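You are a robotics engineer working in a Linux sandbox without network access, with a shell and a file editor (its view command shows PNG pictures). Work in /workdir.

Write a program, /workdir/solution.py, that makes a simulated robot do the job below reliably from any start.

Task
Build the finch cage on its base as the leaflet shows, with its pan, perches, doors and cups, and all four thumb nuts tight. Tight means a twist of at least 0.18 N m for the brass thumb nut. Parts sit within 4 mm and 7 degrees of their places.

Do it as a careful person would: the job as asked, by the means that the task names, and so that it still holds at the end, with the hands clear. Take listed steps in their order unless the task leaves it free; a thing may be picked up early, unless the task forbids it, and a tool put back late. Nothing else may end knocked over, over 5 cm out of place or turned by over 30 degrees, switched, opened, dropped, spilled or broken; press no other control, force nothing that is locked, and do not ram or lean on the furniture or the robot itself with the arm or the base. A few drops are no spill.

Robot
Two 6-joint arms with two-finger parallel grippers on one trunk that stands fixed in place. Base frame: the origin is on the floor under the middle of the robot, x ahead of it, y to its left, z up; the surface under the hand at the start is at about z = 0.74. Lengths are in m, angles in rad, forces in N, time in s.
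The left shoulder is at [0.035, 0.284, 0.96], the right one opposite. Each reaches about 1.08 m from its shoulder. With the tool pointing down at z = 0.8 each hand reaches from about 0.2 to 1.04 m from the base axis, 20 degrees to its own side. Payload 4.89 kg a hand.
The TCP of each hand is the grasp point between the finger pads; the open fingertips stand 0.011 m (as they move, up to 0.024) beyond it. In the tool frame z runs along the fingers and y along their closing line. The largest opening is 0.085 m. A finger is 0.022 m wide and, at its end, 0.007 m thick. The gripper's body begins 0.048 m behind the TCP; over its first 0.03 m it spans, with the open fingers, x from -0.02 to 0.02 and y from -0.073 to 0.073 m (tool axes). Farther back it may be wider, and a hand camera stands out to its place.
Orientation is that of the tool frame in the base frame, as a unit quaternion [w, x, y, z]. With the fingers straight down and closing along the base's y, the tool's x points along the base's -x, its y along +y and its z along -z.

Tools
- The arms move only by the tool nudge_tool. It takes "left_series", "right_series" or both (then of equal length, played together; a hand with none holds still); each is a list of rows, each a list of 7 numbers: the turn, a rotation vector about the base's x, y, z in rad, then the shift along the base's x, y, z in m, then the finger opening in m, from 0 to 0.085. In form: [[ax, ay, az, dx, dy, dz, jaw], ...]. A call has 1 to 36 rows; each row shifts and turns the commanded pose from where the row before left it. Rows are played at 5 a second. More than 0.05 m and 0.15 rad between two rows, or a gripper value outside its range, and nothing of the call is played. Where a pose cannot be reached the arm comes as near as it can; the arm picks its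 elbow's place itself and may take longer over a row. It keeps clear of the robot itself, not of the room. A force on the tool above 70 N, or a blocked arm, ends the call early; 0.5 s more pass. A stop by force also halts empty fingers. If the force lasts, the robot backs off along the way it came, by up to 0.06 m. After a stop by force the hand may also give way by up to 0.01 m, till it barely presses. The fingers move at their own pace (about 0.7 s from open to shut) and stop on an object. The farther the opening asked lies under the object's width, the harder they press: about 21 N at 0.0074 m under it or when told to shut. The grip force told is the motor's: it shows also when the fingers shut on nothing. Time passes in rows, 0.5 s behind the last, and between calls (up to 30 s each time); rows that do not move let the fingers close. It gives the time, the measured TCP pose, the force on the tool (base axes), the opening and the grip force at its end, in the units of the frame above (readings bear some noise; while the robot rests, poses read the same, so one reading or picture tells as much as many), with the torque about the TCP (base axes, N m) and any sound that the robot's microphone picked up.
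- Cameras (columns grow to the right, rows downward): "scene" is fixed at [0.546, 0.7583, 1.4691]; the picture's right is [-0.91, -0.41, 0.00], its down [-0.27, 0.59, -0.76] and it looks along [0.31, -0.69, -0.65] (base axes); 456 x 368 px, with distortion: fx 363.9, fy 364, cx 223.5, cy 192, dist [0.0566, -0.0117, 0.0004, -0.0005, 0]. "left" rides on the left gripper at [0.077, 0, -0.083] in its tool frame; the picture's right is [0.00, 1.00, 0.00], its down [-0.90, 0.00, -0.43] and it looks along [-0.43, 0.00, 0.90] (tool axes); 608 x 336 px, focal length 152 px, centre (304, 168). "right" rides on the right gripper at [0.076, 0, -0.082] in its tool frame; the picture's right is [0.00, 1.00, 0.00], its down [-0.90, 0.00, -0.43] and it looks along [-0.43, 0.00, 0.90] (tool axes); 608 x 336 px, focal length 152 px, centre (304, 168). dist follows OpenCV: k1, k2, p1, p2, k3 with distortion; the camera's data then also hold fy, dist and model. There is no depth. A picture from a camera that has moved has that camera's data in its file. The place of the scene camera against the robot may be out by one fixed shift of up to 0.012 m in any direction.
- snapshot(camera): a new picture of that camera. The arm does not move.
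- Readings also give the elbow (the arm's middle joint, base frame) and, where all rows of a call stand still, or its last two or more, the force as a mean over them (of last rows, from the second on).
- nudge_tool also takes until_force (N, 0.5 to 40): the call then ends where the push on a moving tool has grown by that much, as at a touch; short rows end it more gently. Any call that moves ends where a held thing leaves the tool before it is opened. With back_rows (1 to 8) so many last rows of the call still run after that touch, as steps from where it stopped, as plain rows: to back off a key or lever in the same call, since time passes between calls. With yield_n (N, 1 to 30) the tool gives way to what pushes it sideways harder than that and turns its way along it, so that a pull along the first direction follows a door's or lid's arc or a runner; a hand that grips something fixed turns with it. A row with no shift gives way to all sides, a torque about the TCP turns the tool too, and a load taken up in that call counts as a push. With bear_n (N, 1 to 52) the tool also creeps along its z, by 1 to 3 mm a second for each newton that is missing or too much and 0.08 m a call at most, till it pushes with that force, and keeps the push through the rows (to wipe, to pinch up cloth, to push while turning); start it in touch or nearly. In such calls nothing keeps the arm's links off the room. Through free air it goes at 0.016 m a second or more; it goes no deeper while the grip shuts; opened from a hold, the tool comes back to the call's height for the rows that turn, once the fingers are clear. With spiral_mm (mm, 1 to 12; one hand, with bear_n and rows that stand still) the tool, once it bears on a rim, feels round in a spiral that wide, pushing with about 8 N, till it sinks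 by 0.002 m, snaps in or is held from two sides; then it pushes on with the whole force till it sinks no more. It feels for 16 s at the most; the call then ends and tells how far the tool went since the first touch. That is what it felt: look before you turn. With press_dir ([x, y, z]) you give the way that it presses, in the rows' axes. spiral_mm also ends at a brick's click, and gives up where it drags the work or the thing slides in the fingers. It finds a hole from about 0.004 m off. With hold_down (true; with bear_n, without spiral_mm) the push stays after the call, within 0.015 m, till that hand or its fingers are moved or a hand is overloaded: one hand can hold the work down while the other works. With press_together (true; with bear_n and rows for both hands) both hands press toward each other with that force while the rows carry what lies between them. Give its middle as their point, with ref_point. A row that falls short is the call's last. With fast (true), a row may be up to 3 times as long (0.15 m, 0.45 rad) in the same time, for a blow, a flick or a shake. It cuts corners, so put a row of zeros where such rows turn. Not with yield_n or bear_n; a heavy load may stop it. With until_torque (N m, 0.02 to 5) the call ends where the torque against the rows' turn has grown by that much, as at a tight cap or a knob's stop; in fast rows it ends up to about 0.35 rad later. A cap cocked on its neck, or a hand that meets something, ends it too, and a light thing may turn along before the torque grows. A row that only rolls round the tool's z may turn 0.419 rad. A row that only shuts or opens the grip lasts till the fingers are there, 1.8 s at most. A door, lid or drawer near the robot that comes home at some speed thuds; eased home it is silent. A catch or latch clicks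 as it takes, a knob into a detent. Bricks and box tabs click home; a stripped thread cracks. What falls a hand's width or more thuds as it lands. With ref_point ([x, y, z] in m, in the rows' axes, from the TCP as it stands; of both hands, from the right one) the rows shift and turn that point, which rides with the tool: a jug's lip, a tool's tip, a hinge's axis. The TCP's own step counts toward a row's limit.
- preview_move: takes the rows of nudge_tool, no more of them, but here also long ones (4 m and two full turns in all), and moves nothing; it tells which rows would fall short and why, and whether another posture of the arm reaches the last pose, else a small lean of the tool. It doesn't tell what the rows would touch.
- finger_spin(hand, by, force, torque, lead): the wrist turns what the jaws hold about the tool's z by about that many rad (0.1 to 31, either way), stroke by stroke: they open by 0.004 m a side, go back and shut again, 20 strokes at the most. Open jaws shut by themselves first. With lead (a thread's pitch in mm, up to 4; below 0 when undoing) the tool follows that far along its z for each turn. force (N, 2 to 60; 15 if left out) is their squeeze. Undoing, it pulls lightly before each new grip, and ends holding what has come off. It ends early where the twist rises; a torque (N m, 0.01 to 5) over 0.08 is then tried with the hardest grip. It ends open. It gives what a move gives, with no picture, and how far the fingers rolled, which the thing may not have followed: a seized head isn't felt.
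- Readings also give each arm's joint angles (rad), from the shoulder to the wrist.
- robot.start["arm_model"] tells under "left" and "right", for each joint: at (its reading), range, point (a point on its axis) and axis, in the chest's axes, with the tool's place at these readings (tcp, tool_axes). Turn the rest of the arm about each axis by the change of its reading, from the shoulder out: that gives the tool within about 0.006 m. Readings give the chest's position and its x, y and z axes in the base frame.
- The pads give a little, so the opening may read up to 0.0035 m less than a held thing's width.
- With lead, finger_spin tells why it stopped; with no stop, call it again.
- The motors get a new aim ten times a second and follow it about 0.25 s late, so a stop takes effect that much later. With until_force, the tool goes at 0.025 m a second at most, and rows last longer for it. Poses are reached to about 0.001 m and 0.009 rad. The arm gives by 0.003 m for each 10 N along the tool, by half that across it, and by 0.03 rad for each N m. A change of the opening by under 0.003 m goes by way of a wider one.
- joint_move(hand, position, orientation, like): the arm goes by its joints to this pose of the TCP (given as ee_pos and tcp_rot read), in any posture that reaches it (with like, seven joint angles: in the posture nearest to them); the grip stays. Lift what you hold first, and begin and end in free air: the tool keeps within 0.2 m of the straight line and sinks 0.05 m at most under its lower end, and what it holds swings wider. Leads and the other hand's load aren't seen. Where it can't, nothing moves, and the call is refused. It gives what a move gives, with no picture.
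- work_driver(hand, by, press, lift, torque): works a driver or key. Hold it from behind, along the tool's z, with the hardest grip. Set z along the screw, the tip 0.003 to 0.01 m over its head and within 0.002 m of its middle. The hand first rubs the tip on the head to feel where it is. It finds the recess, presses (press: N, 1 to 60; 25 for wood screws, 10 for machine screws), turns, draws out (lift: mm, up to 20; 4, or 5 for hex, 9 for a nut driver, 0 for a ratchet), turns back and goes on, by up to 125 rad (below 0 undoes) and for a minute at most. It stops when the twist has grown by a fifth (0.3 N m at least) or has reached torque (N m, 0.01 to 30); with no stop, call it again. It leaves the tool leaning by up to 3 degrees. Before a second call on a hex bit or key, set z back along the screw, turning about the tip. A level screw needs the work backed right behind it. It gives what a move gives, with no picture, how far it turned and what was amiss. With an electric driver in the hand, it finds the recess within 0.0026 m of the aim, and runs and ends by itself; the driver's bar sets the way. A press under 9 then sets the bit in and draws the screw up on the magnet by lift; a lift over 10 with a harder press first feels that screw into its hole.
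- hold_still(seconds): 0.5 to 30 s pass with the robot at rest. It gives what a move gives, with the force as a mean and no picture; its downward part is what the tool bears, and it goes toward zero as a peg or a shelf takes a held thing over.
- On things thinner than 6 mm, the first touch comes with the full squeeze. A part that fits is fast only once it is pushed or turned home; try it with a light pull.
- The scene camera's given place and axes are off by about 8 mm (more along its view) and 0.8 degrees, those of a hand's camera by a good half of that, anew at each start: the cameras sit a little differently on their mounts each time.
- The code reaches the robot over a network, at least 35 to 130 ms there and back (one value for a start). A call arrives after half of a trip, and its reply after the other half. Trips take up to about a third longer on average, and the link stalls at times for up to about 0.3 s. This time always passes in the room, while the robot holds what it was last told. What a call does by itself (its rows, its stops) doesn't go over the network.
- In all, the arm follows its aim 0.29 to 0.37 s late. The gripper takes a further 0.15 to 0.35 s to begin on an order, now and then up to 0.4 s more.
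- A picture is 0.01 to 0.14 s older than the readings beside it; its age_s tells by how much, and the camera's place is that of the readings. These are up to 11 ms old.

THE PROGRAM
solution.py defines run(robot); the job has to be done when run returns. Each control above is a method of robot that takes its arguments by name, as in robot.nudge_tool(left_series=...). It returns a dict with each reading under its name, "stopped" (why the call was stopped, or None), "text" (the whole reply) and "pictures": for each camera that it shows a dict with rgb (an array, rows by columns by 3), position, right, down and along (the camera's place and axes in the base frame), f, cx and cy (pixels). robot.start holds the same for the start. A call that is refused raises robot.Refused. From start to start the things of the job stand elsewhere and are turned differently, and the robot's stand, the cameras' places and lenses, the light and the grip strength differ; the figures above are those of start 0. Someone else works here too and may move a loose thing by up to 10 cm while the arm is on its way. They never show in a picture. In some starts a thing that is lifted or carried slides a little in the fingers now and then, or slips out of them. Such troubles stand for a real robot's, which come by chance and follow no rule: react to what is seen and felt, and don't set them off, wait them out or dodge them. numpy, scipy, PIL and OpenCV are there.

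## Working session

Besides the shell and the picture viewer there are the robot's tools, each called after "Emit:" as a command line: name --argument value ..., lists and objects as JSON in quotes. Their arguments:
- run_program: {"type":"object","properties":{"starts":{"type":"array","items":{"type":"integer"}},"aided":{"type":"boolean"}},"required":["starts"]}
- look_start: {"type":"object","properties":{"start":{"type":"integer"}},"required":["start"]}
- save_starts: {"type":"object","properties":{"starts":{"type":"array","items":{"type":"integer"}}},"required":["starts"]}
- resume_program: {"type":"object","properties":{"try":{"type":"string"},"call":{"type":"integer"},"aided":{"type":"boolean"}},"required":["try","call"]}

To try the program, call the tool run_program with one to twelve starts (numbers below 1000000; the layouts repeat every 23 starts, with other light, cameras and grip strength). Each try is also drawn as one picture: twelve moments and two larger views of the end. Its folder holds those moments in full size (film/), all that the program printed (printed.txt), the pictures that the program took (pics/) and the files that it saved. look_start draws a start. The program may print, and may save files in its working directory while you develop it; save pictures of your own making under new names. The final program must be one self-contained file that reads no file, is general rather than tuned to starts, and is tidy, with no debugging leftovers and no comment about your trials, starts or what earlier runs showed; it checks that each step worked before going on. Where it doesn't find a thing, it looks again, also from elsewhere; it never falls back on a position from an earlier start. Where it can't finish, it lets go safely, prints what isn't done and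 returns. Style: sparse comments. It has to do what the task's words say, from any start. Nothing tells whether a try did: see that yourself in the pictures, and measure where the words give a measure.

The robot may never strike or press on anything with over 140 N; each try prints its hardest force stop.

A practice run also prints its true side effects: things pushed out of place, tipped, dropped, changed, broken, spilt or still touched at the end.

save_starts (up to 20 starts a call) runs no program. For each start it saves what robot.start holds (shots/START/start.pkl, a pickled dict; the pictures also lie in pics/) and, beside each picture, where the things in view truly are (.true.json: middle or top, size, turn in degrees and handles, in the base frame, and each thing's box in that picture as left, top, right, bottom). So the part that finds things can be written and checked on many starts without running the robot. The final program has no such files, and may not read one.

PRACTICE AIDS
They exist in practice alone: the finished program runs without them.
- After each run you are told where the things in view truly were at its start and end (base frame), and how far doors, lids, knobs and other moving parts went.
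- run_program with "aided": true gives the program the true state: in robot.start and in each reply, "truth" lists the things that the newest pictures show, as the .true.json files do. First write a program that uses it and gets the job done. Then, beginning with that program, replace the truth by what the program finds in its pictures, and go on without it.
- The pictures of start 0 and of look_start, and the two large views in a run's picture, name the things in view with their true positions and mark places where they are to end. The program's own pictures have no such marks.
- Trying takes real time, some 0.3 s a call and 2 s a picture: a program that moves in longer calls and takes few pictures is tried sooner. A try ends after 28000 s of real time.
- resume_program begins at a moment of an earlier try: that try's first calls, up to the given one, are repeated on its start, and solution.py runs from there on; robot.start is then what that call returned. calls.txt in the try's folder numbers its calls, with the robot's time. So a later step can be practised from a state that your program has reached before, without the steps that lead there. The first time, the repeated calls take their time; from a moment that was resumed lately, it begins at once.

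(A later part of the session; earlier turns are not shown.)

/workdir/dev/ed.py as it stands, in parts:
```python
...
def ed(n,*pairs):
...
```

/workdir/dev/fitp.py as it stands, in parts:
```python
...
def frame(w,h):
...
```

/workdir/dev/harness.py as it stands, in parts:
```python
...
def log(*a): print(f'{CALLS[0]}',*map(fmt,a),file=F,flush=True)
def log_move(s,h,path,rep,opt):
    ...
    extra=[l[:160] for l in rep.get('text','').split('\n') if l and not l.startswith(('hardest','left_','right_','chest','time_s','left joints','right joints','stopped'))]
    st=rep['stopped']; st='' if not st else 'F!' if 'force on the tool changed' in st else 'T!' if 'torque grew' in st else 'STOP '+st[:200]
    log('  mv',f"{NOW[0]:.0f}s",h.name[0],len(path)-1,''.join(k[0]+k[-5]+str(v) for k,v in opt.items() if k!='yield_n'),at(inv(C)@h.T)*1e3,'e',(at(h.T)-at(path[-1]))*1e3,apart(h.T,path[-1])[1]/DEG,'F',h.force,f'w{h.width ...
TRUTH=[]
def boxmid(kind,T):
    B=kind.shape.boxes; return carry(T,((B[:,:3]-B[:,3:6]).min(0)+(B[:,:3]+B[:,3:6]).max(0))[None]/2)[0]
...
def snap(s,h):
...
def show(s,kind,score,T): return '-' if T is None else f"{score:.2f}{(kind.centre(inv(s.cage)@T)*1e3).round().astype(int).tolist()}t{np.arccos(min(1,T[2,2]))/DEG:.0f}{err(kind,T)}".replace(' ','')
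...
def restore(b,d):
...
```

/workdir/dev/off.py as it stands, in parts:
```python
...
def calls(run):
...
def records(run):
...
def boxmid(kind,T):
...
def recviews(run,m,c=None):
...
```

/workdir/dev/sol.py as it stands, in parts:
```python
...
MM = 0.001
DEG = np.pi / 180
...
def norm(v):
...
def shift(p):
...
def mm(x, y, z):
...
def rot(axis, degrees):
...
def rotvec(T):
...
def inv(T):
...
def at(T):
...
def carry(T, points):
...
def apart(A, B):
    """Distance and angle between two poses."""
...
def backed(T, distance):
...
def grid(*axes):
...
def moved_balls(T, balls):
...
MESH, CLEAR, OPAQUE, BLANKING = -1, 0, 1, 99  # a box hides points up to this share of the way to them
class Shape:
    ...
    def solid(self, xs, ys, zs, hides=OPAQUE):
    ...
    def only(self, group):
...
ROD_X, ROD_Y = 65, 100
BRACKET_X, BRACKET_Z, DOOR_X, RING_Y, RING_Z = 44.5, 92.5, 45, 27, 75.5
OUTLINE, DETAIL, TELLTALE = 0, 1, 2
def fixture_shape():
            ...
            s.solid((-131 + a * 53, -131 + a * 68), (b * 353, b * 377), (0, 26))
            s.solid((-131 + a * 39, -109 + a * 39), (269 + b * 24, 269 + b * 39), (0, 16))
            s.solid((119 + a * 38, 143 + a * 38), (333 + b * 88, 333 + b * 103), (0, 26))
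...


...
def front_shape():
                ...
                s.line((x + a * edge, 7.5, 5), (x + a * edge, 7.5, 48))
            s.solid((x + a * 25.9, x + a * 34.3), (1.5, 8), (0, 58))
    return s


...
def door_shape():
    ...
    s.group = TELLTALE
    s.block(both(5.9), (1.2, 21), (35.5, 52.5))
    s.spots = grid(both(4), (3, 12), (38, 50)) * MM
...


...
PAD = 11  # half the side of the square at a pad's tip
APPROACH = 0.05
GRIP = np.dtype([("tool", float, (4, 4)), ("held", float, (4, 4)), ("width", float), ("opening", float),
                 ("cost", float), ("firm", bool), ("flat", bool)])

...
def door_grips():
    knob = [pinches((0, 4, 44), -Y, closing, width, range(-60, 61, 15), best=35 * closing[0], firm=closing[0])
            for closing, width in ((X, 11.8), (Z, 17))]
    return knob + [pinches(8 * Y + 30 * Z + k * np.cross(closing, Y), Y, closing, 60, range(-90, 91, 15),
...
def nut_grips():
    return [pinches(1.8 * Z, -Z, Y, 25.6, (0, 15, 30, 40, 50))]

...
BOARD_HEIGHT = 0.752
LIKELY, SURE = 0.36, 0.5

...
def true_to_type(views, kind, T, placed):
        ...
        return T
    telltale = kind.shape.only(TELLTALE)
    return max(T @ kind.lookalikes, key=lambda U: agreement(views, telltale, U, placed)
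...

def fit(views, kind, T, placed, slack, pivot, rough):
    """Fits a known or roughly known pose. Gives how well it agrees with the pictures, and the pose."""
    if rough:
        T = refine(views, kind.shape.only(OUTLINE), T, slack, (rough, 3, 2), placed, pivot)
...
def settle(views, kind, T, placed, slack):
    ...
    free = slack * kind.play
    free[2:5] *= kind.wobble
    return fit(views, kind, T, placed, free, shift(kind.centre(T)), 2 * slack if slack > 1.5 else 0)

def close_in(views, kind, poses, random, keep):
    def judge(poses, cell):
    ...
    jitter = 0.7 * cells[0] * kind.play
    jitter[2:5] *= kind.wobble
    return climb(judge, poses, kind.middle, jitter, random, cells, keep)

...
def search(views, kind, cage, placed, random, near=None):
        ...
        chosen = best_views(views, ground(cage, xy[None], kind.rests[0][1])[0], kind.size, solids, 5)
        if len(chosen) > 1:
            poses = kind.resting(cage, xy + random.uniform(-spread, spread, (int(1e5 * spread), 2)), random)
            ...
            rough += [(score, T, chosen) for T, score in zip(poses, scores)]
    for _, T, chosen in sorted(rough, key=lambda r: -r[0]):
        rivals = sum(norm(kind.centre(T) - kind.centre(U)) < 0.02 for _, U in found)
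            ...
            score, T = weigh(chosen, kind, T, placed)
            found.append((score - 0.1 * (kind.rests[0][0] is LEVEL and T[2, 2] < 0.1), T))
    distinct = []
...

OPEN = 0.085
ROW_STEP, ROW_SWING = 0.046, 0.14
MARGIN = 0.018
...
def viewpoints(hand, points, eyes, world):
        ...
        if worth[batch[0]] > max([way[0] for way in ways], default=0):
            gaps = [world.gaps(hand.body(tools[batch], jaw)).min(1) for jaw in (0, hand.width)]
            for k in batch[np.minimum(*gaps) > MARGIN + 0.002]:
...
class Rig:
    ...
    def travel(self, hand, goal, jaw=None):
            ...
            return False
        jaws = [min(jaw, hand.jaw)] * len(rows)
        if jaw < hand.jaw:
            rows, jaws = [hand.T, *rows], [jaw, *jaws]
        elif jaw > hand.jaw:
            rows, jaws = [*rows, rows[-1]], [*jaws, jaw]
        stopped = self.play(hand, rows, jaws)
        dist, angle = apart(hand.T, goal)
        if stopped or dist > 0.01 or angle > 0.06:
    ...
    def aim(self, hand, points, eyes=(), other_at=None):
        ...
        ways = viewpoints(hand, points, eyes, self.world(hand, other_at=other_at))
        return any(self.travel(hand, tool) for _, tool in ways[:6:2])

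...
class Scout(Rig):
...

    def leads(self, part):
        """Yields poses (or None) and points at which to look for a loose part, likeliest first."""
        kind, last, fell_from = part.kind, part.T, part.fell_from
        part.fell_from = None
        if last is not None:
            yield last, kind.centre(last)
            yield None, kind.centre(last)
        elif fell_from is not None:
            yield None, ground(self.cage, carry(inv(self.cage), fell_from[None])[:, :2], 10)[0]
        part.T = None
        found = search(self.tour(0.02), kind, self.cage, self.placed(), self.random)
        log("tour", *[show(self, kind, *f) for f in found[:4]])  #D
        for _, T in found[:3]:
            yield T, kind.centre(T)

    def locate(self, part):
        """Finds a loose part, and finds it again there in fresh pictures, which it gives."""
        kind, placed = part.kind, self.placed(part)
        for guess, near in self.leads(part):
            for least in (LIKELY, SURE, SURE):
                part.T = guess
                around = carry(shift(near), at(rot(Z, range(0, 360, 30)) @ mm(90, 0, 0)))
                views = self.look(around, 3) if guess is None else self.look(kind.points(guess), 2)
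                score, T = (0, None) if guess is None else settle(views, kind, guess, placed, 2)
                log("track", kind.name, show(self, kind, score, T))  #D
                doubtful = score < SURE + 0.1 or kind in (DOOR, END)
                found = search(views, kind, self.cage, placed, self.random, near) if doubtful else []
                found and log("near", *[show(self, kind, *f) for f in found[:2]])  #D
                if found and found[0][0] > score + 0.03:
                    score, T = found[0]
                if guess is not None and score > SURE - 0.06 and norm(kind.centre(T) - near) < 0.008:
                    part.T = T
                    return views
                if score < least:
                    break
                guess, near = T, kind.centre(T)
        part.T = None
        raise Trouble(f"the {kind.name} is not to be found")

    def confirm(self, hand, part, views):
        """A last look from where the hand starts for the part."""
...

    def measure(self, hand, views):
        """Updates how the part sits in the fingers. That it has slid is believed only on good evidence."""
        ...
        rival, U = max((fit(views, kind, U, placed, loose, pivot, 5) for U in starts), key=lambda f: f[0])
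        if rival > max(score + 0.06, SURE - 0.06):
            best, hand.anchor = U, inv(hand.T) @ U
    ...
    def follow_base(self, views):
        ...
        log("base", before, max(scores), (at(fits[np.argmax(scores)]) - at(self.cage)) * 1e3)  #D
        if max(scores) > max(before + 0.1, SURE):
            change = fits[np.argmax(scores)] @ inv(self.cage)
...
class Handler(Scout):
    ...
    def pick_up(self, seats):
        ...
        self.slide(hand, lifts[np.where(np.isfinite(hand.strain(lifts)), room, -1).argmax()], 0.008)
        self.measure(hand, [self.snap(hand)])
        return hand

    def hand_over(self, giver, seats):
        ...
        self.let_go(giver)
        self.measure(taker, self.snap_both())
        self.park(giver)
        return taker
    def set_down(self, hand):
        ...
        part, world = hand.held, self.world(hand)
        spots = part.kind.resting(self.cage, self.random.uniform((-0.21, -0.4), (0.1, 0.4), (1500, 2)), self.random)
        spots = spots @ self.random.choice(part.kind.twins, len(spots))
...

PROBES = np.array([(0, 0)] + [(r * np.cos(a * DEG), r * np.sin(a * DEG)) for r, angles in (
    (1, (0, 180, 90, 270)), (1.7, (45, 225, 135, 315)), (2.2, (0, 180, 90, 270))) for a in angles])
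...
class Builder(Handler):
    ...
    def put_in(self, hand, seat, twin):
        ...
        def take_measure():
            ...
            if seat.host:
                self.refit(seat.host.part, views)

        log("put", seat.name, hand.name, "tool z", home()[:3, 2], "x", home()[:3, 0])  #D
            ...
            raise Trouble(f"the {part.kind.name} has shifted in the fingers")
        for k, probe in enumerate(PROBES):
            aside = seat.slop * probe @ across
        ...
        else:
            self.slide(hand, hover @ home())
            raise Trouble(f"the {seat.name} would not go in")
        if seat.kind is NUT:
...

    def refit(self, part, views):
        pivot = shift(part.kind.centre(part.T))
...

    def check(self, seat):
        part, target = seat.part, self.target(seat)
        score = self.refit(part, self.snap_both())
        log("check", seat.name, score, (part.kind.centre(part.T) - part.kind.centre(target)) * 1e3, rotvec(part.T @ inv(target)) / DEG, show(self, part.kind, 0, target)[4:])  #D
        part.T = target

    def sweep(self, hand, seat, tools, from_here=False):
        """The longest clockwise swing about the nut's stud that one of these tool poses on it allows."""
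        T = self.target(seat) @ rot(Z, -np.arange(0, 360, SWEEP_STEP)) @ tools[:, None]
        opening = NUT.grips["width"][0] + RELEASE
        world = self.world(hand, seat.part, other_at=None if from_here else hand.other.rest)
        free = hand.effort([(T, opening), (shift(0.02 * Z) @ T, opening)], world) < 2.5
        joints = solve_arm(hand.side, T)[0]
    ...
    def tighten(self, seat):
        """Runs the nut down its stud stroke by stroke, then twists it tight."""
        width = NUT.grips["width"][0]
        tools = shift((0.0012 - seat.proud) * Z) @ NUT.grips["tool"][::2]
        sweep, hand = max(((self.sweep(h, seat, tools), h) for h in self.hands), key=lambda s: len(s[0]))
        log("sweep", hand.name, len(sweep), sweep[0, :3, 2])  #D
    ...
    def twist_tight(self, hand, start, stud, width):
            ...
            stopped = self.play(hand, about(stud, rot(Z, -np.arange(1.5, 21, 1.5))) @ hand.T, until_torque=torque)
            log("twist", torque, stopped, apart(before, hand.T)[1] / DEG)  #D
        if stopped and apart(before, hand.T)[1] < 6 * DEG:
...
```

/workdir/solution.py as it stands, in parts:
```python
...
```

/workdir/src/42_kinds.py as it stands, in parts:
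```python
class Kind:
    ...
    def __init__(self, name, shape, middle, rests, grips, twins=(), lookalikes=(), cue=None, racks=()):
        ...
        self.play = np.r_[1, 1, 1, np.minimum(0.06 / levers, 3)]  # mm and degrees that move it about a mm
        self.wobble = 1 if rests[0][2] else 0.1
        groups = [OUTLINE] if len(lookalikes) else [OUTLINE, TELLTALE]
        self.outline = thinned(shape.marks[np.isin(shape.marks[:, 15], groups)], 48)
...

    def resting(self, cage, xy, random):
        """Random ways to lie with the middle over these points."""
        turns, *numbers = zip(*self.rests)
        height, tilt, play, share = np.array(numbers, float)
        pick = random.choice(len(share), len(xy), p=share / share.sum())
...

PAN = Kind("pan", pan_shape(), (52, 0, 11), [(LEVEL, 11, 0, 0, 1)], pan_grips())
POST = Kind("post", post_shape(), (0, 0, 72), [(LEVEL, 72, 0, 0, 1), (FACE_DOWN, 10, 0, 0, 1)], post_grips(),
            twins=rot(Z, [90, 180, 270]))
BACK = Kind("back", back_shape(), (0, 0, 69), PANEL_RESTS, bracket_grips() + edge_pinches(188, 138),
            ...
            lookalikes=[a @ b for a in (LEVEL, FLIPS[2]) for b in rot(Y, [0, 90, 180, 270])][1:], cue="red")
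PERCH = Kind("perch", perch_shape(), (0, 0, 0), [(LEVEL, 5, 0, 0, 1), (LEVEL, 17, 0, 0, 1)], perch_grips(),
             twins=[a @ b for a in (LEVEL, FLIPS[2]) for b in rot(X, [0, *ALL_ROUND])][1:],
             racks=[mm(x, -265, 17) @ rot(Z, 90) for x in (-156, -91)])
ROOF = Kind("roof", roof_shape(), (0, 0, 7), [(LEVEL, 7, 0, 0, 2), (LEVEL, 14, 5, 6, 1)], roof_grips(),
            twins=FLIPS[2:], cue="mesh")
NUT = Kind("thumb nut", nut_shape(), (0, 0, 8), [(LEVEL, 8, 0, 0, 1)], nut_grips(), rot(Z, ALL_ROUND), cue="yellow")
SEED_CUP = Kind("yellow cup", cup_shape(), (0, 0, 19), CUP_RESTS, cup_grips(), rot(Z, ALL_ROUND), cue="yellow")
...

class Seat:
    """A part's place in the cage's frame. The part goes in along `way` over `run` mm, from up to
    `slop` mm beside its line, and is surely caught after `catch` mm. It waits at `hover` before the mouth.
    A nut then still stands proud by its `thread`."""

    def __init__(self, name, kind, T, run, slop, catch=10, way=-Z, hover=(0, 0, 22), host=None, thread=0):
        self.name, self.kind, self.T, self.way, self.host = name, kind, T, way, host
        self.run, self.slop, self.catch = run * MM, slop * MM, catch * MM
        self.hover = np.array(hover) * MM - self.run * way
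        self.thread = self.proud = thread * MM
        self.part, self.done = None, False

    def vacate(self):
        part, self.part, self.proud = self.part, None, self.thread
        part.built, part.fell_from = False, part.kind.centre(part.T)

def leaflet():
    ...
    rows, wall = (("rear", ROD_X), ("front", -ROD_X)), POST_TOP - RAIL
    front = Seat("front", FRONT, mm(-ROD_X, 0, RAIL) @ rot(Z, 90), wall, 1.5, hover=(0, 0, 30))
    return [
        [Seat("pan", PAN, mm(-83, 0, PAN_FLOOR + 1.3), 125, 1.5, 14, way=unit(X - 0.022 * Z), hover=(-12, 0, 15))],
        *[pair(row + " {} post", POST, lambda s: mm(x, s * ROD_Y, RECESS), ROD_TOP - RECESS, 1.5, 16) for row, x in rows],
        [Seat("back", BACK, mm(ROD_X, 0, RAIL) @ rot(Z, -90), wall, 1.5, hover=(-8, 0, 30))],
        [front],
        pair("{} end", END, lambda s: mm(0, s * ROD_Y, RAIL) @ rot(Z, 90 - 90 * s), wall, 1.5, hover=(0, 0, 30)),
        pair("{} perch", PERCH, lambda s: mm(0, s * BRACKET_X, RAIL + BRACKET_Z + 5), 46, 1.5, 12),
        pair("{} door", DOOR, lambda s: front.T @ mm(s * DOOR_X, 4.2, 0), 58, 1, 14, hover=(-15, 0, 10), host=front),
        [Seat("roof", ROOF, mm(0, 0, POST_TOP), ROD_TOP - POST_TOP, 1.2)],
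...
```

View /tmp/a.png

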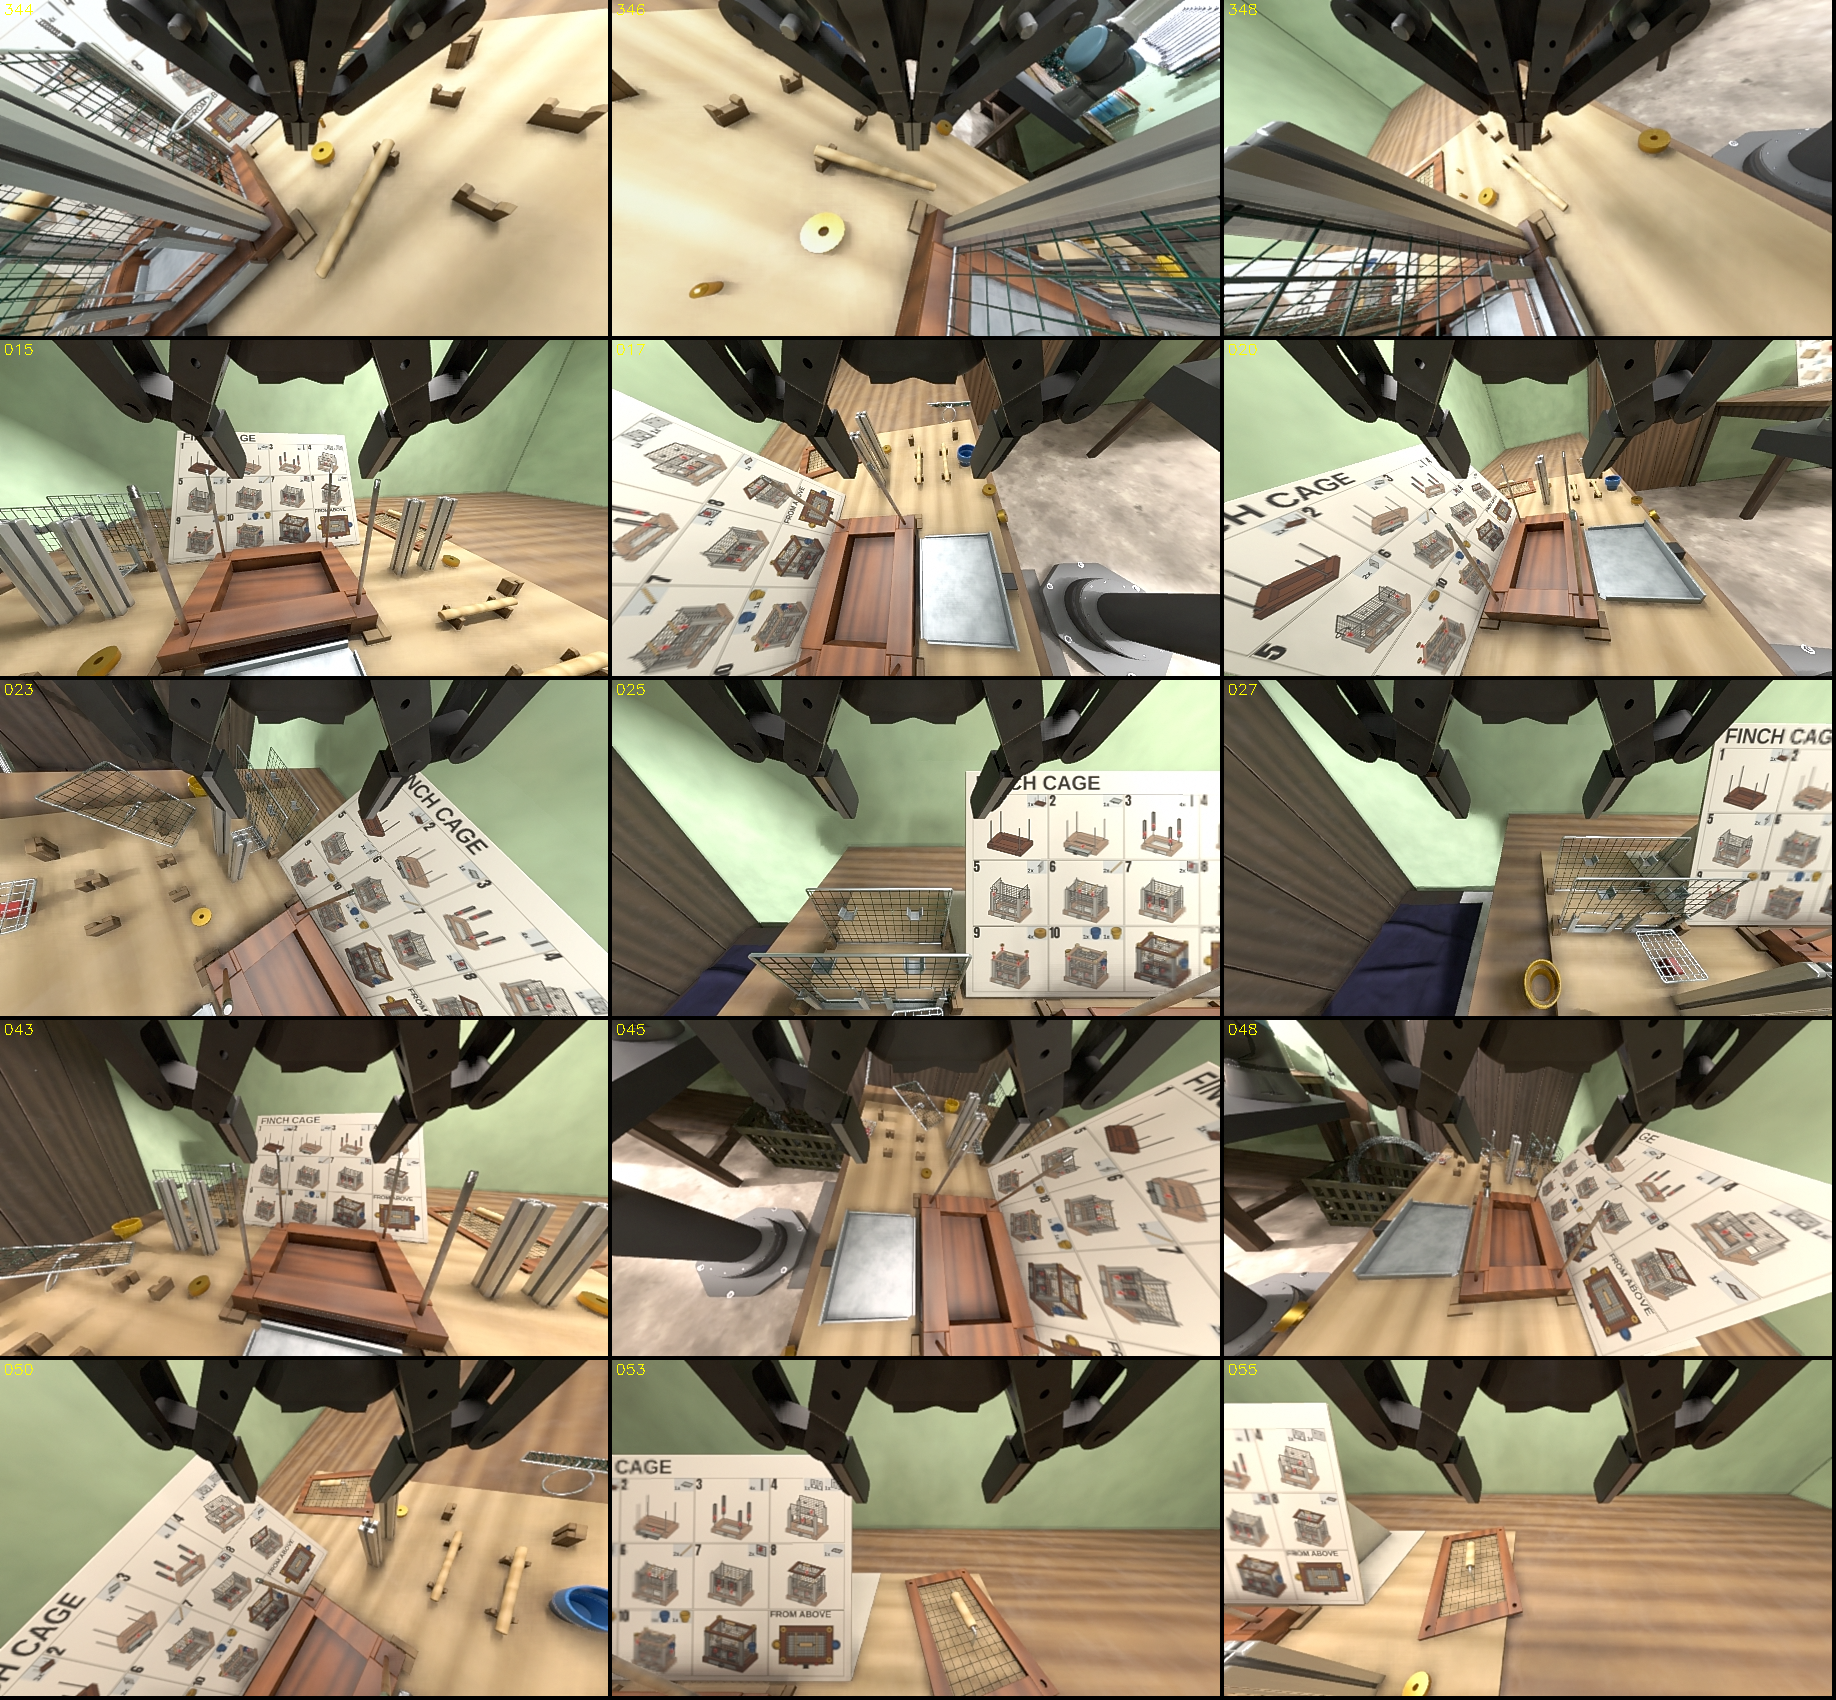

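```bash
cd /workdir/dev
cat ed.py; python3 - <<'E'
from ed import ed
ed(40,("BRACKET_X, BRACKET_Z, DOOR_X, RING_Y, RING_Z = 44.5, 92.5, 45, 27, 75.5","BRACKET_X, BRACKET_Z, DOOR_X, DOOR_Z, RING_Y, RING_Z = 44.5, 92.5, 45, 6.5, 27, 75.5"),
("(269 + b * 24, 269 + b * 39), (0, 16))","(269 + b * 24, 269 + b * 39), (0, 21))\n            s.solid((2, 8), (b * (256 + 31 * a) - 3, b * (256 + 31 * a) + 3), (0, 16), CLEAR)"),
("(1.5, 8), (0, 58))","(1.5, 9), (0, 61))"),
("s.block(both(5.9), (1.2, 21), (35.5, 52.5))","s.spacing = 4\n    s.block(both(6.7), (1.2, 20.6), (35.6, 51.7))"))
ed(41,("((X, 11.8), (Z, 17))","((X, 14), (Z, 17))"),
("    return [pinches(1.8 * Z, -Z, Y, 25.6, (0, 15, 30, 40, 50))]","    return [pinches(z * Z, -Z, Y, NUT_WIDTH / MM, (0, 15, 30, 40, 50), cost=0.3 * z) for z in (1.8, 4.5, 7)]"),
("APPROACH = 0.05\n","APPROACH = 0.05\nNUT_WIDTH = 0.0256\n"))
ed(42,("        self.wobble = 1 if rests[0][2] else 0.1\n",""),
("    def resting(self","        height, tilt","""    def wobble(self, T):
        \"\"\"How free the part's height and tilt are: hardly, if it sits squarely on a flat side.\"\"\"
        return 0.1 if any(not tilt and norm(R[2, :3] - T[2, :3]) < 0.05 for R, _, tilt, *_ in self.rests) else 1

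    def resting(self, cage, xy, random, rests):
        \"\"\"Random poses from these rests with the middle over these points.\"\"\"
        turns, *numbers = zip(*rests)
"""),
("[(LEVEL, 11, 0, 0, 1)], pan_grips())","[(LEVEL, 11, 0, 0, 1), (LEVEL, 18, 14, 7, 1)], pan_grips())"),
("""[(LEVEL, 72, 0, 0, 1), (FACE_DOWN, 10, 0, 0, 1)], post_grips(),
            twins""","""
            [(LEVEL, 72, 0, 0, 1), (FACE_DOWN, 10, 0, 0, 1), (FACE_DOWN, 22, 18, 12, 1)], post_grips(),
            twins"""),("(0, 0, 72), \n","(0, 0, 72),\n"),
("""(0, 0, 0), [(LEVEL, 5, 0, 0, 1), (LEVEL, 17, 0, 0, 1)], perch_grips(),""","""(0, 0, 0), [(LEVEL, 5, 0, 0, 1), (LEVEL, 15, 20, 9, 1)], perch_grips(),"""),
("(LEVEL, 14, 5, 6, 1)]","(LEVEL, 18, 12, 10, 1)]"),
("""(0, 0, 8), [(LEVEL, 8, 0, 0, 1)], nut_grips(), rot(Z, ALL_ROUND), cue="yellow")""","""(0, 0, 8), NUT_RESTS, nut_grips(), rot(Z, ALL_ROUND), cue="yellow")"""),
("\nPAN = Kind","NUT_RESTS = [(LEVEL, 8, 0, 0, 1), (LEVEL, 10, 55, 6, 3), (FACE_DOWN, 13, 20, 1, 1)]\n\nPAN = Kind"),
("class Seat:","    def vacate",'''class Seat:
    """A part's place in the cage's frame. The part waits at `hover` before the mouth, goes in along `way`
    over `run` mm and is surely caught after `catch` mm. The mouth is felt for in steps of `slop` mm, sooner
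    along y than along x by the factor `bias`. A nut still stands proud by its `thread` when it is in."""

    def __init__(self, name, kind, T, run, slop, catch=10, way=-Z, hover=(0, 0, 22), bias=1, host=None, thread=0):
        self.name, self.kind, self.T, self.way, self.host = name, kind, T, way, host
        self.run, self.slop, self.catch = run * MM, slop * MM, catch * MM
        self.hover = np.array(hover) * MM - self.run * way
        spots = sorted(grid(range(-2, 3), range(-2, 3)), key=lambda spot: norm(spot * (bias, 1)))
        self.probes = self.slop * np.array(spots[:3] + spots[:1] + spots[3:13])
        self.thread = self.proud = thread * MM
        self.part, self.done = None, False

'''),
("wall, 1.5, hover=(0, 0, 30))\n","wall, 1.2, hover=(0, 0, 30), bias=0.7)\n"),
("wall, 1.5, hover=(-8, 0, 30))","wall, 1.2, hover=(-8, 0, 30), bias=0.7)"),
("wall, 1.5, hover=(0, 0, 30)),","wall, 1.2,\n             hover=(0, 0, 30), bias=1.4),"),
("mm(s * DOOR_X, 4.2, 0), 58, 1, 14, hover=(-15, 0, 10), host=front)","mm(s * DOOR_X, 4.2, DOOR_Z), 57, 1.1, 13,\n             hover=(-55, 0, 15), bias=1.8, host=front)"))
ed(45,("free[2:5] *= kind.wobble","free[2:5] *= kind.wobble(T)"),
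("def close_in(views, kind, poses, random, keep):","def close_in(views, kind, poses, random, tilted):"),
("""    jitter[2:5] *= kind.wobble
    return climb(judge, poses, kind.middle, jitter, random, cells, keep)""","""    jitter[2:5] *= tilted
    return climb(judge, poses, kind.middle, jitter, random, cells, 48 if tilted else 24)"""),
("        if len(chosen) > 1:","    for _, T, chosen in sorted","""        for tilted in (False, True):
            rests = [rest for rest in kind.rests if bool(rest[2]) == tilted]
            if rests and len(chosen) > 1:
                poses = kind.resting(cage, xy + random.uniform(-spread, spread, (int(1e5 * spread), 2)), random, rests)
                poses, scores = close_in(chosen[:4], kind, poses, random, tilted)
                rough += [(score - 0.02 * tilted, T, chosen) for T, score in zip(poses, scores)]
"""),
("found.append((score - 0.1 * (kind.rests[0][0] is LEVEL and T[2, 2] < 0.1), T))","found.append((score - kind.oddness(T), T))"),
("    telltale = kind.shape.only(TELLTALE)","\n\ndef fit(","""    telltale, solids = kind.shape.only(TELLTALE), Solids(placed)

    def merit(U):
        sunk = max(-solids.gaps(moved_balls(U, kind.balls), 0.001).min() - 0.002, 0)
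        return agreement(views, telltale, U, placed) + np.mean([hue([view], kind, U) for view in views]) - 30 * sunk

    return max(T @ kind.lookalikes, key=merit)
"""))
ed(42,("    def resting(self","""    def oddness(self, T):
        \"\"\"How much more evidence it takes to believe in this pose than in the part's usual one.\"\"\"
        R, _, tilt, *_ = self.rests[0]
        return 0 if tilt > 5 or self.cue == "red" else min(norm(R[2, :3] - T[2, :3]), 0.03) + 0.06 * (T[2, 2] < 0.1)

    def resting(self"""))
ed(50,("""        jaws = [min(jaw, hand.jaw)] * len(rows)
        if jaw < hand.jaw:
            rows, jaws = [hand.T, *rows], [jaw, *jaws]
        elif jaw > hand.jaw:
            rows, jaws = [*rows, rows[-1]], [*jaws, jaw]
        stopped = self.play(hand, rows, jaws)
""","""        rows = [hand.T] * int(jaw < hand.jaw) + [*rows, rows[-1]]
        stopped = self.play(hand, rows, [min(jaw, hand.jaw)] * (len(rows) - 1) + [jaw])
"""),
("for jaw in (0, hand.width)]","for jaw in (hand.width, AJAR)]"),
("return any(self.travel(hand, tool) for","return any(self.travel(hand, tool, AJAR) for"),
("OPEN = 0.085\n","OPEN, AJAR = 0.085, 0.06\n"))
E
python3 build.py; cat stock.py; grep -n "def spare_room" -A5 ../src/42_kinds.py >/dev/null
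```

```text
import glob
def ed(n,*pairs):
    f=glob.glob(f'/workdir/src/{n}_*.py')[0]; s=open(f).read()
    for p in pairs:
        if len(p)==2:
            assert s.count(p[0])>=1,('missing',p[0][:60]); assert s.count(p[0])==1,('many',p[0][:60]); s=s.replace(p[0],p[1])
        else:
            a=s.index(p[0]); b=s.index(p[1],a+1) if p[1] else len(s); s=s[:a]+p[2]+s[b:]
    open(f,'w').write(s)
# run take_stock offline on survey pictures; compare with truth; save layouts to dev/layouts.pkl
from off import *
import harness,re
harness.F=open('/dev/null','w')
class R0:
    start=pickle.load(open('/workdir/shots/0/start.pkl','rb')); Refused=RuntimeError
KEY={'pan':'pan','post':'post','front':'front','back':'back','perch':'perch','roof':'roof','door':'door','end':'end','yellow cup':'yellow','blue cup':'blue'}
def boxmid(kind,T):
    B=kind.shape.boxes; return carry(T,((B[:,:3]-B[:,3:6]).min(0)+(B[:,:3]+B[:,3:6]).max(0))[None]/2)[0]
if __name__=='__main__':
  for run in sys.argv[1:]:
    n=int(run.split('start')[1])%23; V,C=prep(run,26); b=Builder(R0); b.cage=C; b.unseen=[]; t=time.time(); b.take_stock(V); out=[]
    for p in b.parts:
        if p.T is None: out.append('NO '+p.kind.name); continue
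        if p.kind.name in KEY:
            d,tt=min((norm(boxmid(p.kind,p.T)-x['centre']),x['tilt']) for x in truth(n) if KEY[p.kind.name] in x['name'].split())
            tilt=np.arccos(min(1,p.T[2,2]))/DEG
            if d>.003 or (abs(tilt-tt)>3 and p.kind is not PERCH): out.append(f'{p.kind.name} off {d*1e3:.0f} t{tilt:.0f}/{tt}')
    print(run,f'{time.time()-t:.0f}s',(at(C)-trueC(n))*1e3,rotvec(C)*1e3,out,flush=True)
    os.makedirs('layouts',exist_ok=True); pickle.dump((C,[p.T for p in b.parts]),open(f'layouts/{n}.pkl','wb'))
```

```bash
cd /workdir/dev; python3 - <<'E'
from ed import ed
ed(42,("        R, _, tilt, *_ = self.rests[0]","\n\n    def resting","        return (self.rests[0][0] is LEVEL) * (min(norm(T[2, :3] - Z), 0.03) + 0.06 * (T[2, 2] < 0.1))"))
ed(60,("    def leads(self","    def measure",'''    def leads(self, part):
        """Yields a pose (or None) and a point at which to look for a loose part, likeliest first, and
        the score that a find there must reach."""
        kind, last, fell_from = part.kind, part.T, part.fell_from
        part.fell_from = None
        if last is not None:
            yield last, kind.centre(last), FAIR
            yield None, kind.centre(last), CERTAIN
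        elif fell_from is not None:
            yield None, ground(self.cage, carry(inv(self.cage), fell_from[None])[:, :2], 10)[0], CERTAIN
        part.T = None
        found = search(self.tour(0.02), kind, self.cage, self.placed(), self.random)
        log("tour", *[show(self, kind, *f) for f in found[:4]])  #D
        for needed in (CERTAIN, FAIR):
            for score, T in found[:3]:
                if score > LIKELY:
                    yield T, kind.centre(T), needed

    def look_about(self, kind, near):
        """Pictures of the surroundings of a point, keeping above whatever may lie there."""
        self.unseen = [(np.array([[*near, 0.2, 0.2, min(2 * kind.size, 0.07), CLEAR]]), np.eye(4))]
        try:
            return self.look(near + at(rot(Z, range(0, 360, 30)) @ mm(100, 0, 0)), 3)
        finally:
            self.unseen = []

    def locate(self, part):
        """Finds a loose part, and finds it again there in fresh pictures, which it gives."""
        kind, placed = part.kind, self.placed(part)
        for guess, near, needed in self.leads(part):
            for least in (LIKELY, SURE, SURE):
                part.T = guess
                views = self.look_about(kind, near) if guess is None else self.look(kind.points(guess), 2)
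                score, T = (0, None) if guess is None else settle(views, kind, guess, placed, 2)
                log("track", kind.name, show(self, kind, score, T))  #D
                doubtful = score < needed + 0.1 or kind in (DOOR, END)
                found = search(views, kind, self.cage, placed, self.random, near) if doubtful else []
                found and log("near", *[show(self, kind, *f) for f in found[:2]])  #D
                if found and found[0][0] > score + 0.03:
                    score, T = found[0]
                if guess is not None and T is not None and norm(kind.centre(T) - near) < 0.008:
                    if score < needed:
                        break
                    part.T = T
                    return views
                if score < least:
                    break
                guess, near, needed = T, kind.centre(T), max(needed, SURE)
        part.T = None
        raise Trouble(f"the {kind.name} is not to be found")

    def confirm(self, hand, part, views):
        """A last look from where the hand starts for the part."""
        view, placed, shape = self.snap(hand), self.placed(part), part.kind.shape
        before = agreement(views, shape, part.T, placed)
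        part.T = settle([*views, view], part.kind, part.T, placed, 1)[1]
        visible = len(shown(view, shape, part.T, placed)) > 0.3 * len(shape.marks)
        log("confirm", before, visible, show(self, part.kind, agreement([view], shape, part.T, placed), part.T))  #D
        if visible and agreement([view], shape, part.T, placed) < 0.5 * before:
            part.misses.append(backed(hand.T, -APPROACH))
            raise Trouble(f"the {part.kind.name} is no longer where it was")

'''),
("        if rival > max(score + 0.06, SURE - 0.06):","        dist, angle = apart(U @ kind.middle, T @ kind.middle)\n        if rival > max(score + 0.05 + min(8 * dist + 0.4 * angle, 0.12), FAIR):"),
("max(before + 0.1, SURE)","max(before + 0.2, SURE)"))
ed(45,("LIKELY, SURE = 0.36, 0.5","LIKELY, FAIR, SURE, CERTAIN = 0.36, 0.44, 0.5, 0.6"))
ed(70,("        self.measure(hand, [self.snap(hand)])\n",""),("        self.measure(taker, self.snap_both())\n",""),
("        spots = part.kind.resting(self.cage, self.random.uniform((-0.21, -0.4), (0.1, 0.4), (1500, 2)), self.random)",
 "        xy = self.random.uniform((-0.21, -0.4), (0.1, 0.4), (1500, 2))\n        spots = part.kind.resting(self.cage, xy, self.random, part.kind.rests)"))
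ed(80,("PROBES = np","PITCH =",""),
("        for k, probe in enumerate(PROBES):","        else:\n            self.slide(hand, hover",'''        brim, short = 0, 0.004
        for k, aside in enumerate(seat.probes @ across):
            mouth = shift(aside + (brim - seat.run - 0.004) * way) @ home()
            self.feel(hand, mouth, 3, 0.005)
            if norm(across @ (at(hand.T) - at(mouth))) > 0.4 * seat.slop:
                self.slide(hand, mouth, yield_n=30)
            self.feel(hand, shift((seat.catch + 0.007) * way) @ mouth, 2.5, 0.0013)
            depth = seat.run - to_go()
            log("probe", k, depth * 1e3, show(self, part.kind, 0, hand.T @ hand.grip)[4:])  #D
            if depth > brim + seat.catch:
                for force in (4, 8):
                    if to_go() + brim > 0.0015:
                        self.feel(hand, shift(aside * (1 if seat.thread else 0.5) + 0.002 * way) @ home(), force, 0.005)
                log("left", to_go() * 1e3)  #D
                if to_go() + brim < short:
                    break
                short += 0.004
            elif seat.thread:
                brim = min(brim, depth + 0.0004)
            self.slide(hand, shift(min(to_go() - seat.run - 0.005, -0.003) * way) @ hand.T, 0.01, yield_n=30)
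            if k % 5 == 3 or part.kind.size > 0.06:
                if seat.host:
                    self.slide(hand, hover @ home())
                take_measure()
                brim = 0
'''),
("    def refit(self","    def sweep(self",'''    def check(self, seat):
        """Makes sure that the part sits in its place, from nearer by if the first look leaves a doubt."""
        part, kind, target = seat.part, seat.kind, self.target(seat)
        for look in (self.snap_both, lambda: self.look(kind.points(target), 2)):
            score, T = fit(look(), kind, target, self.placed(part), kind.play, shift(kind.centre(target)), 3)
            log("check", seat.name, score, (kind.centre(T) - kind.centre(target)) * 1e3, rotvec(T @ inv(target)) / DEG, show(self, kind, 0, target)[4:])  #D
            if score > LIKELY and norm(kind.centre(T) - kind.centre(target)) < 0.004:
                return
        seat.vacate()
        raise Trouble(f"the {seat.name} is not in its place")

'''),
("                self.refit(seat.host.part, views)\n","""                host = seat.host.part
                pivot = shift(host.kind.centre(host.T))
                host.T = fit(views, host.kind, host.T, self.placed(host), 0.8 * host.kind.play, pivot, 3)[1]
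"""),
('opening = NUT.grips["width"][0] + RELEASE','opening = NUT_WIDTH + RELEASE'),
('''        width = NUT.grips["width"][0]
        tools = shift((0.0012 - seat.proud) * Z) @ NUT.grips["tool"][::2]
''','''        width = NUT_WIDTH
        tools = shift((0.0012 - seat.proud) * Z) @ nut_grips()[0]["tool"][::2]
'''),
('log("twist", torque, stopped, apart(before, hand.T)[1] / DEG)','log("twist", torque, stopped, apart(before, hand.T)[1] / DEG, hand.torque * 100)'))
s=open('harness.py').read()
s=s.replace("TRUTH=[]\n","""    if h.held and TRUTH:
        D=[t for t in TRUTH if h.held.kind.name.split()[0] in t['name'].split() and t.get('centre')]; m=boxmid(h.held.kind,h.T@h.grip)
        if D:
            c=carry(inv(h.T),np.array([min(D,key=lambda t:norm(m-t['centre']))['centre']]))[0]*1e3; k=(id(h.held),h.name)
            if INH.get('k')==k and 2.2<norm(c-INH['c'])<40: log('MOVED in hand',c-INH['c'],'down is',-h.T[2,:3]); INH['c']=c
            if INH.get('k')!=k and norm(carry(h.T,c[None]*MM)[0]-m)<.02 and len(path)>3: INH.update(k=k,c=c)
    if h.held and not INH.get('f') : INH['f']=1; log('gripforce',rep[h.name+'_gripper_force'])
TRUTH=[]; INH={}
""").replace("st[:200]","st[15:100]")
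open('harness.py','w').write(s)
E
python3 build.py; cat > /tmp/t1.py <<'E'
from off import *
import sol,stock,harness
b=Builder(stock.R0); OUT=[]
sol.log=lambda *a: OUT.append(a); sol.log_measure=lambda *a:None
for s in SS:
    run=f'018_start{s}'; c=calls(run); last=None
    for m in records(run):
        hs=m['state']['hands'][m['hand']=='right']; key=(hs[3],m['hand'])
        if key!=last: A=hs[6]; n=0
        last=key; n+=1
        if n!=2: continue
        harness.restore(b,m['state']); h=b.hands[m['hand']=='right']; h.T,h.width=m['T'],m['width']; h.grip=h.anchor=A; harness.TRUTH[:]=m['truth']
        b.measure(h,recviews(run,m,c)); o=OUT[-1]
        if o[5]-o[2]>.045 or h.held.kind is DOOR: print(s,m['call'],h.held.kind.name,*map(harness.fmt,o[2:]))
E
(echo "SS=(12,19)"; cat /tmp/t1.py) | python3 - > /tmp/o1 & (echo "SS=(16,20)"; cat /tmp/t1.py) | python3 - > /tmp/o2; wait; cat /tmp/o1 /tmp/o2
```

```text
12 66 pan 0.62 [-0.3 -0.0 -1.8 -0.1 0.3 -0.0] SLID 0.70 [-0.3 -0.0 -1.8 -0.1 0.3 -0.0] [-168,1,37]t0E[0,0,0]
12 90 post 0.63 [0.5 0.0 0.4 -0.0 0.6 -0.0]  0.69 [2.0 -0.0 -1.0 -0.0 0.6 -0.0] [67,101,285]t1E[0,0,0]
12 188 post 0.59 [-2.3 -0.1 1.0 0.3 0.7 -0.1] SLID 0.67 [-2.3 -0.1 1.0 0.3 0.7 -0.1] [-61,-101,286]t1E[0,0,1]
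12 304 perch 0.56 [-1.3 0.0 -2.7 -0.1 -1.7 -0.3] SLID 0.66 [-1.3 0.0 -2.7 -0.1 -1.7 -0.3] [2,-46,203]t23E[-1,0,2]
12 336 perch 0.40 [1.4 -0.0 -2.4 0.3 0.2 0.4] SLID 0.50 [1.4 -0.0 -2.4 0.3 0.2 0.4] [-3,43,202]t30E[-2,-1,1]
12 359 door 0.70 [0.6 0.0 0.5 -0.1 -0.2 -0.4]  0.69 [0.7 0.0 0.5 -0.1 -0.3 -0.4] [-186,-1,131]t41E[0,-1,0]
12 372 door 0.59 [-0.0 0.0 -0.1 -0.0 0.1 0.0]  0.61 [-0.8 -0.0 1.1 0.1 -2.4 0.0] [-83,43,131]t0E[-1,0,0]
12 433 door 0.59 [0.6 -0.1 0.5 1.1 0.3 0.1]  0.63 [-0.0 -0.2 1.6 -1.8 0.3 -1.3] [-186,1,133]t41E[0,-1,0]
12 446 door 0.63 [-0.1 -0.0 0.3 0.0 -0.2 0.0]  0.63 [-0.2 -0.0 0.5 0.1 -0.3 0.0] [-85,-45,133]t0E[-1,0,0]
19 230 end 0.70 [1.2 -0.1 0.7 0.2 0.5 -0.1]  0.76 [2.1 -0.0 0.5 0.6 -0.0 0.4] [-1,102,271]t0E[0,-1,-1]
19 265 end 0.60 [-0.2 -0.1 -0.8 0.2 -0.1 -0.0]  0.65 [-0.7 -0.1 -1.4 0.7 0.9 0.2] [-186,1,130]t31E[1,0,0]
19 324 perch 0.45 [0.6 0.0 0.2 0.0 0.1 0.0]  0.51 [1.7 0.1 -2.0 0.2 0.0 0.3] [0,44,197]t30E[0,1,-1]
19 347 door 0.42 [0.4 -0.0 0.0 1.0 1.4 -1.3]  0.39 [-1.0 0.0 2.3 0.3 1.4 -0.1] [-184,0,131]t4E[0,0,0]
19 360 door 0.53 [0.5 0.1 0.0 -0.0 -0.0 -0.0]  0.59 [5.4 0.1 15.5 0.3 -17.1 0.3] [-85,44,130]t0E[0,0,-1]
16 316 perch 0.57 [-0.3 -0.2 -0.3 0.0 -0.5 -0.0]  0.62 [-0.9 -0.1 -0.5 0.1 -1.1 -0.3] [-3,44,205]t16E[0,-1,-1]
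16 338 door 0.69 [0.1 0.2 0.4 1.0 0.1 0.1]  0.67 [-0.6 0.0 1.1 1.4 -0.3 0.5] [-187,-1,128]t41E[-1,-1,0]
16 351 door 0.53 [-0.0 0.1 2.6 0.2 4.2 -0.3] SLID 0.64 [-0.0 0.1 2.6 0.2 4.2 -0.3] [-81,46,127]t4E[1,0,-2]
16 383 door 0.54 [0.3 0.1 -0.2 -0.7 -0.3 0.3]  0.46 [-2.3 0.1 2.4 1.5 2.4 1.7] [-187,2,128]t16E[0,-1,0]
16 396 door 0.52 [-0.5 -0.1 0.3 0.0 -0.1 0.0]  0.58 [0.4 0.0 3.6 -0.2 -1.0 0.1] [-80,-44,129]t1E[0,0,1]
20 204 post 0.62 [1.2 0.0 -2.1 -0.5 -0.4 -0.0] SLID 0.80 [1.2 0.0 -2.1 -0.5 -0.4 -0.0] [-67,-100,285]t0E[-1,0,-2]
20 322 perch 0.60 [-0.5 -0.0 -2.5 0.0 -0.0 0.0] SLID 0.71 [-0.5 -0.0 -2.5 0.0 -0.0 0.0] [0,-45,203]t15E[-1,1,2]
```

```bash
cd /workdir/dev; python3 - <<'E'
from ed import ed
ed(60,("best, hand.anchor = U, inv(hand.T) @ U","best = U"))
ed(50,("as last seen, and as taken or since it last slid","as last seen, and as taken"))
E
python3 build.py dev "guard=130,resume=('018_start12',478)"; cp sol.py /tmp/sol_a.py
(nohup python3 stock.py 017_start10 017_start11 017_start15 016_start8 018_start16 016_start2 007_start5 007_start9 007_start13 007_start18 007_start21 007_start22 016_start0 007_start1 007_start3 007_start4 016_start6 007_start7 017_start12 007_start14 007_start17 018_start19 018_start20 > /tmp/stock.txt 2>&1 &)
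```

```text
(no output)
```

Emit:
resume_program --try "018_start12" --call 478 --aided true

```text
start 12: the program ran to its end; ended at 999 s after 28 calls; force stops 0; side effects: none; picture: runs/019_start12/film.png
truly, at the start (base frame, m): zinc sand pan middle [0.695, -0.05, 0.763], turned -90.0 degrees; grooved post middle [0.865, 0.175, 0.824], turned -90.0 degrees; grooved post middle [0.865, -0.275, 0.824], turned -90.0 degrees; grooved post middle [0.865, 0.237, 0.824], turned -90.0 degrees; grooved post middle [0.865, -0.337, 0.824], turned -90.0 degrees; cage front middle [0.953, 0.283, 0.821], turned -90.0 degrees; cage back middle [1.021, 0.283, 0.821], turned 90.0 degrees; ringed cage end middle [0.773, 0.332, 0.772], turned -143.0 degrees; yellow seed cup middle [0.851, 0.113, 0.771], turned 58.0 degrees; sliding mesh door middle [0.779, 0.219, 0.763], turned 164.0 degrees; wooden perch middle [0.704, -0.315, 0.769], turned 0.0 degrees; ringed cage end middle [0.75, -0.466, 0.77], turned 93.0 degrees; blue water cup middle [0.896, -0.467, 0.771], turned -22.0 degrees; sliding mesh door middle [0.641, 0.209, 0.763], turned -121.0 degrees; wooden perch middle [0.769, -0.315, 0.769], turned 0.0 degrees; cage roof middle [1.08, -0.405, 0.776], turned -164.0 degrees
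truly, at the end (base frame, m): zinc sand pan middle [0.829, -0.052, 0.769], turned -90.0 degrees; grooved post middle [0.926, 0.05, 0.854], turned -180.0 degrees; grooved post middle [0.925, -0.151, 0.854], turned -1.0 degrees; grooved post middle [0.794, 0.05, 0.854], turned -96.0 degrees; grooved post middle [0.794, -0.151, 0.854], turned -83.0 degrees; cage front middle [0.795, -0.051, 0.855], turned -90.0 degrees; cage back middle [0.919, -0.051, 0.855], turned 90.0 degrees; ringed cage end middle [0.861, 0.073, 0.855], turned -180.0 degrees; yellow seed cup middle [0.851, 0.113, 0.771], turned 58.0 degrees; sliding mesh door middle [0.742, 0.003, 0.76], turned -90.0 degrees; wooden perch middle [0.857, -0.006, 0.883], turned 90.0 degrees; ringed cage end middle [0.861, -0.174, 0.855], turned 0.0 degrees; blue water cup middle [0.896, -0.467, 0.771], turned -22.0 degrees; sliding mesh door middle [0.779, -0.097, 0.822], turned -90.0 degrees; wooden perch middle [0.861, -0.096, 0.883], turned 90.0 degrees; cage roof middle [0.86, -0.05, 0.95], turned -90.0 degrees
```

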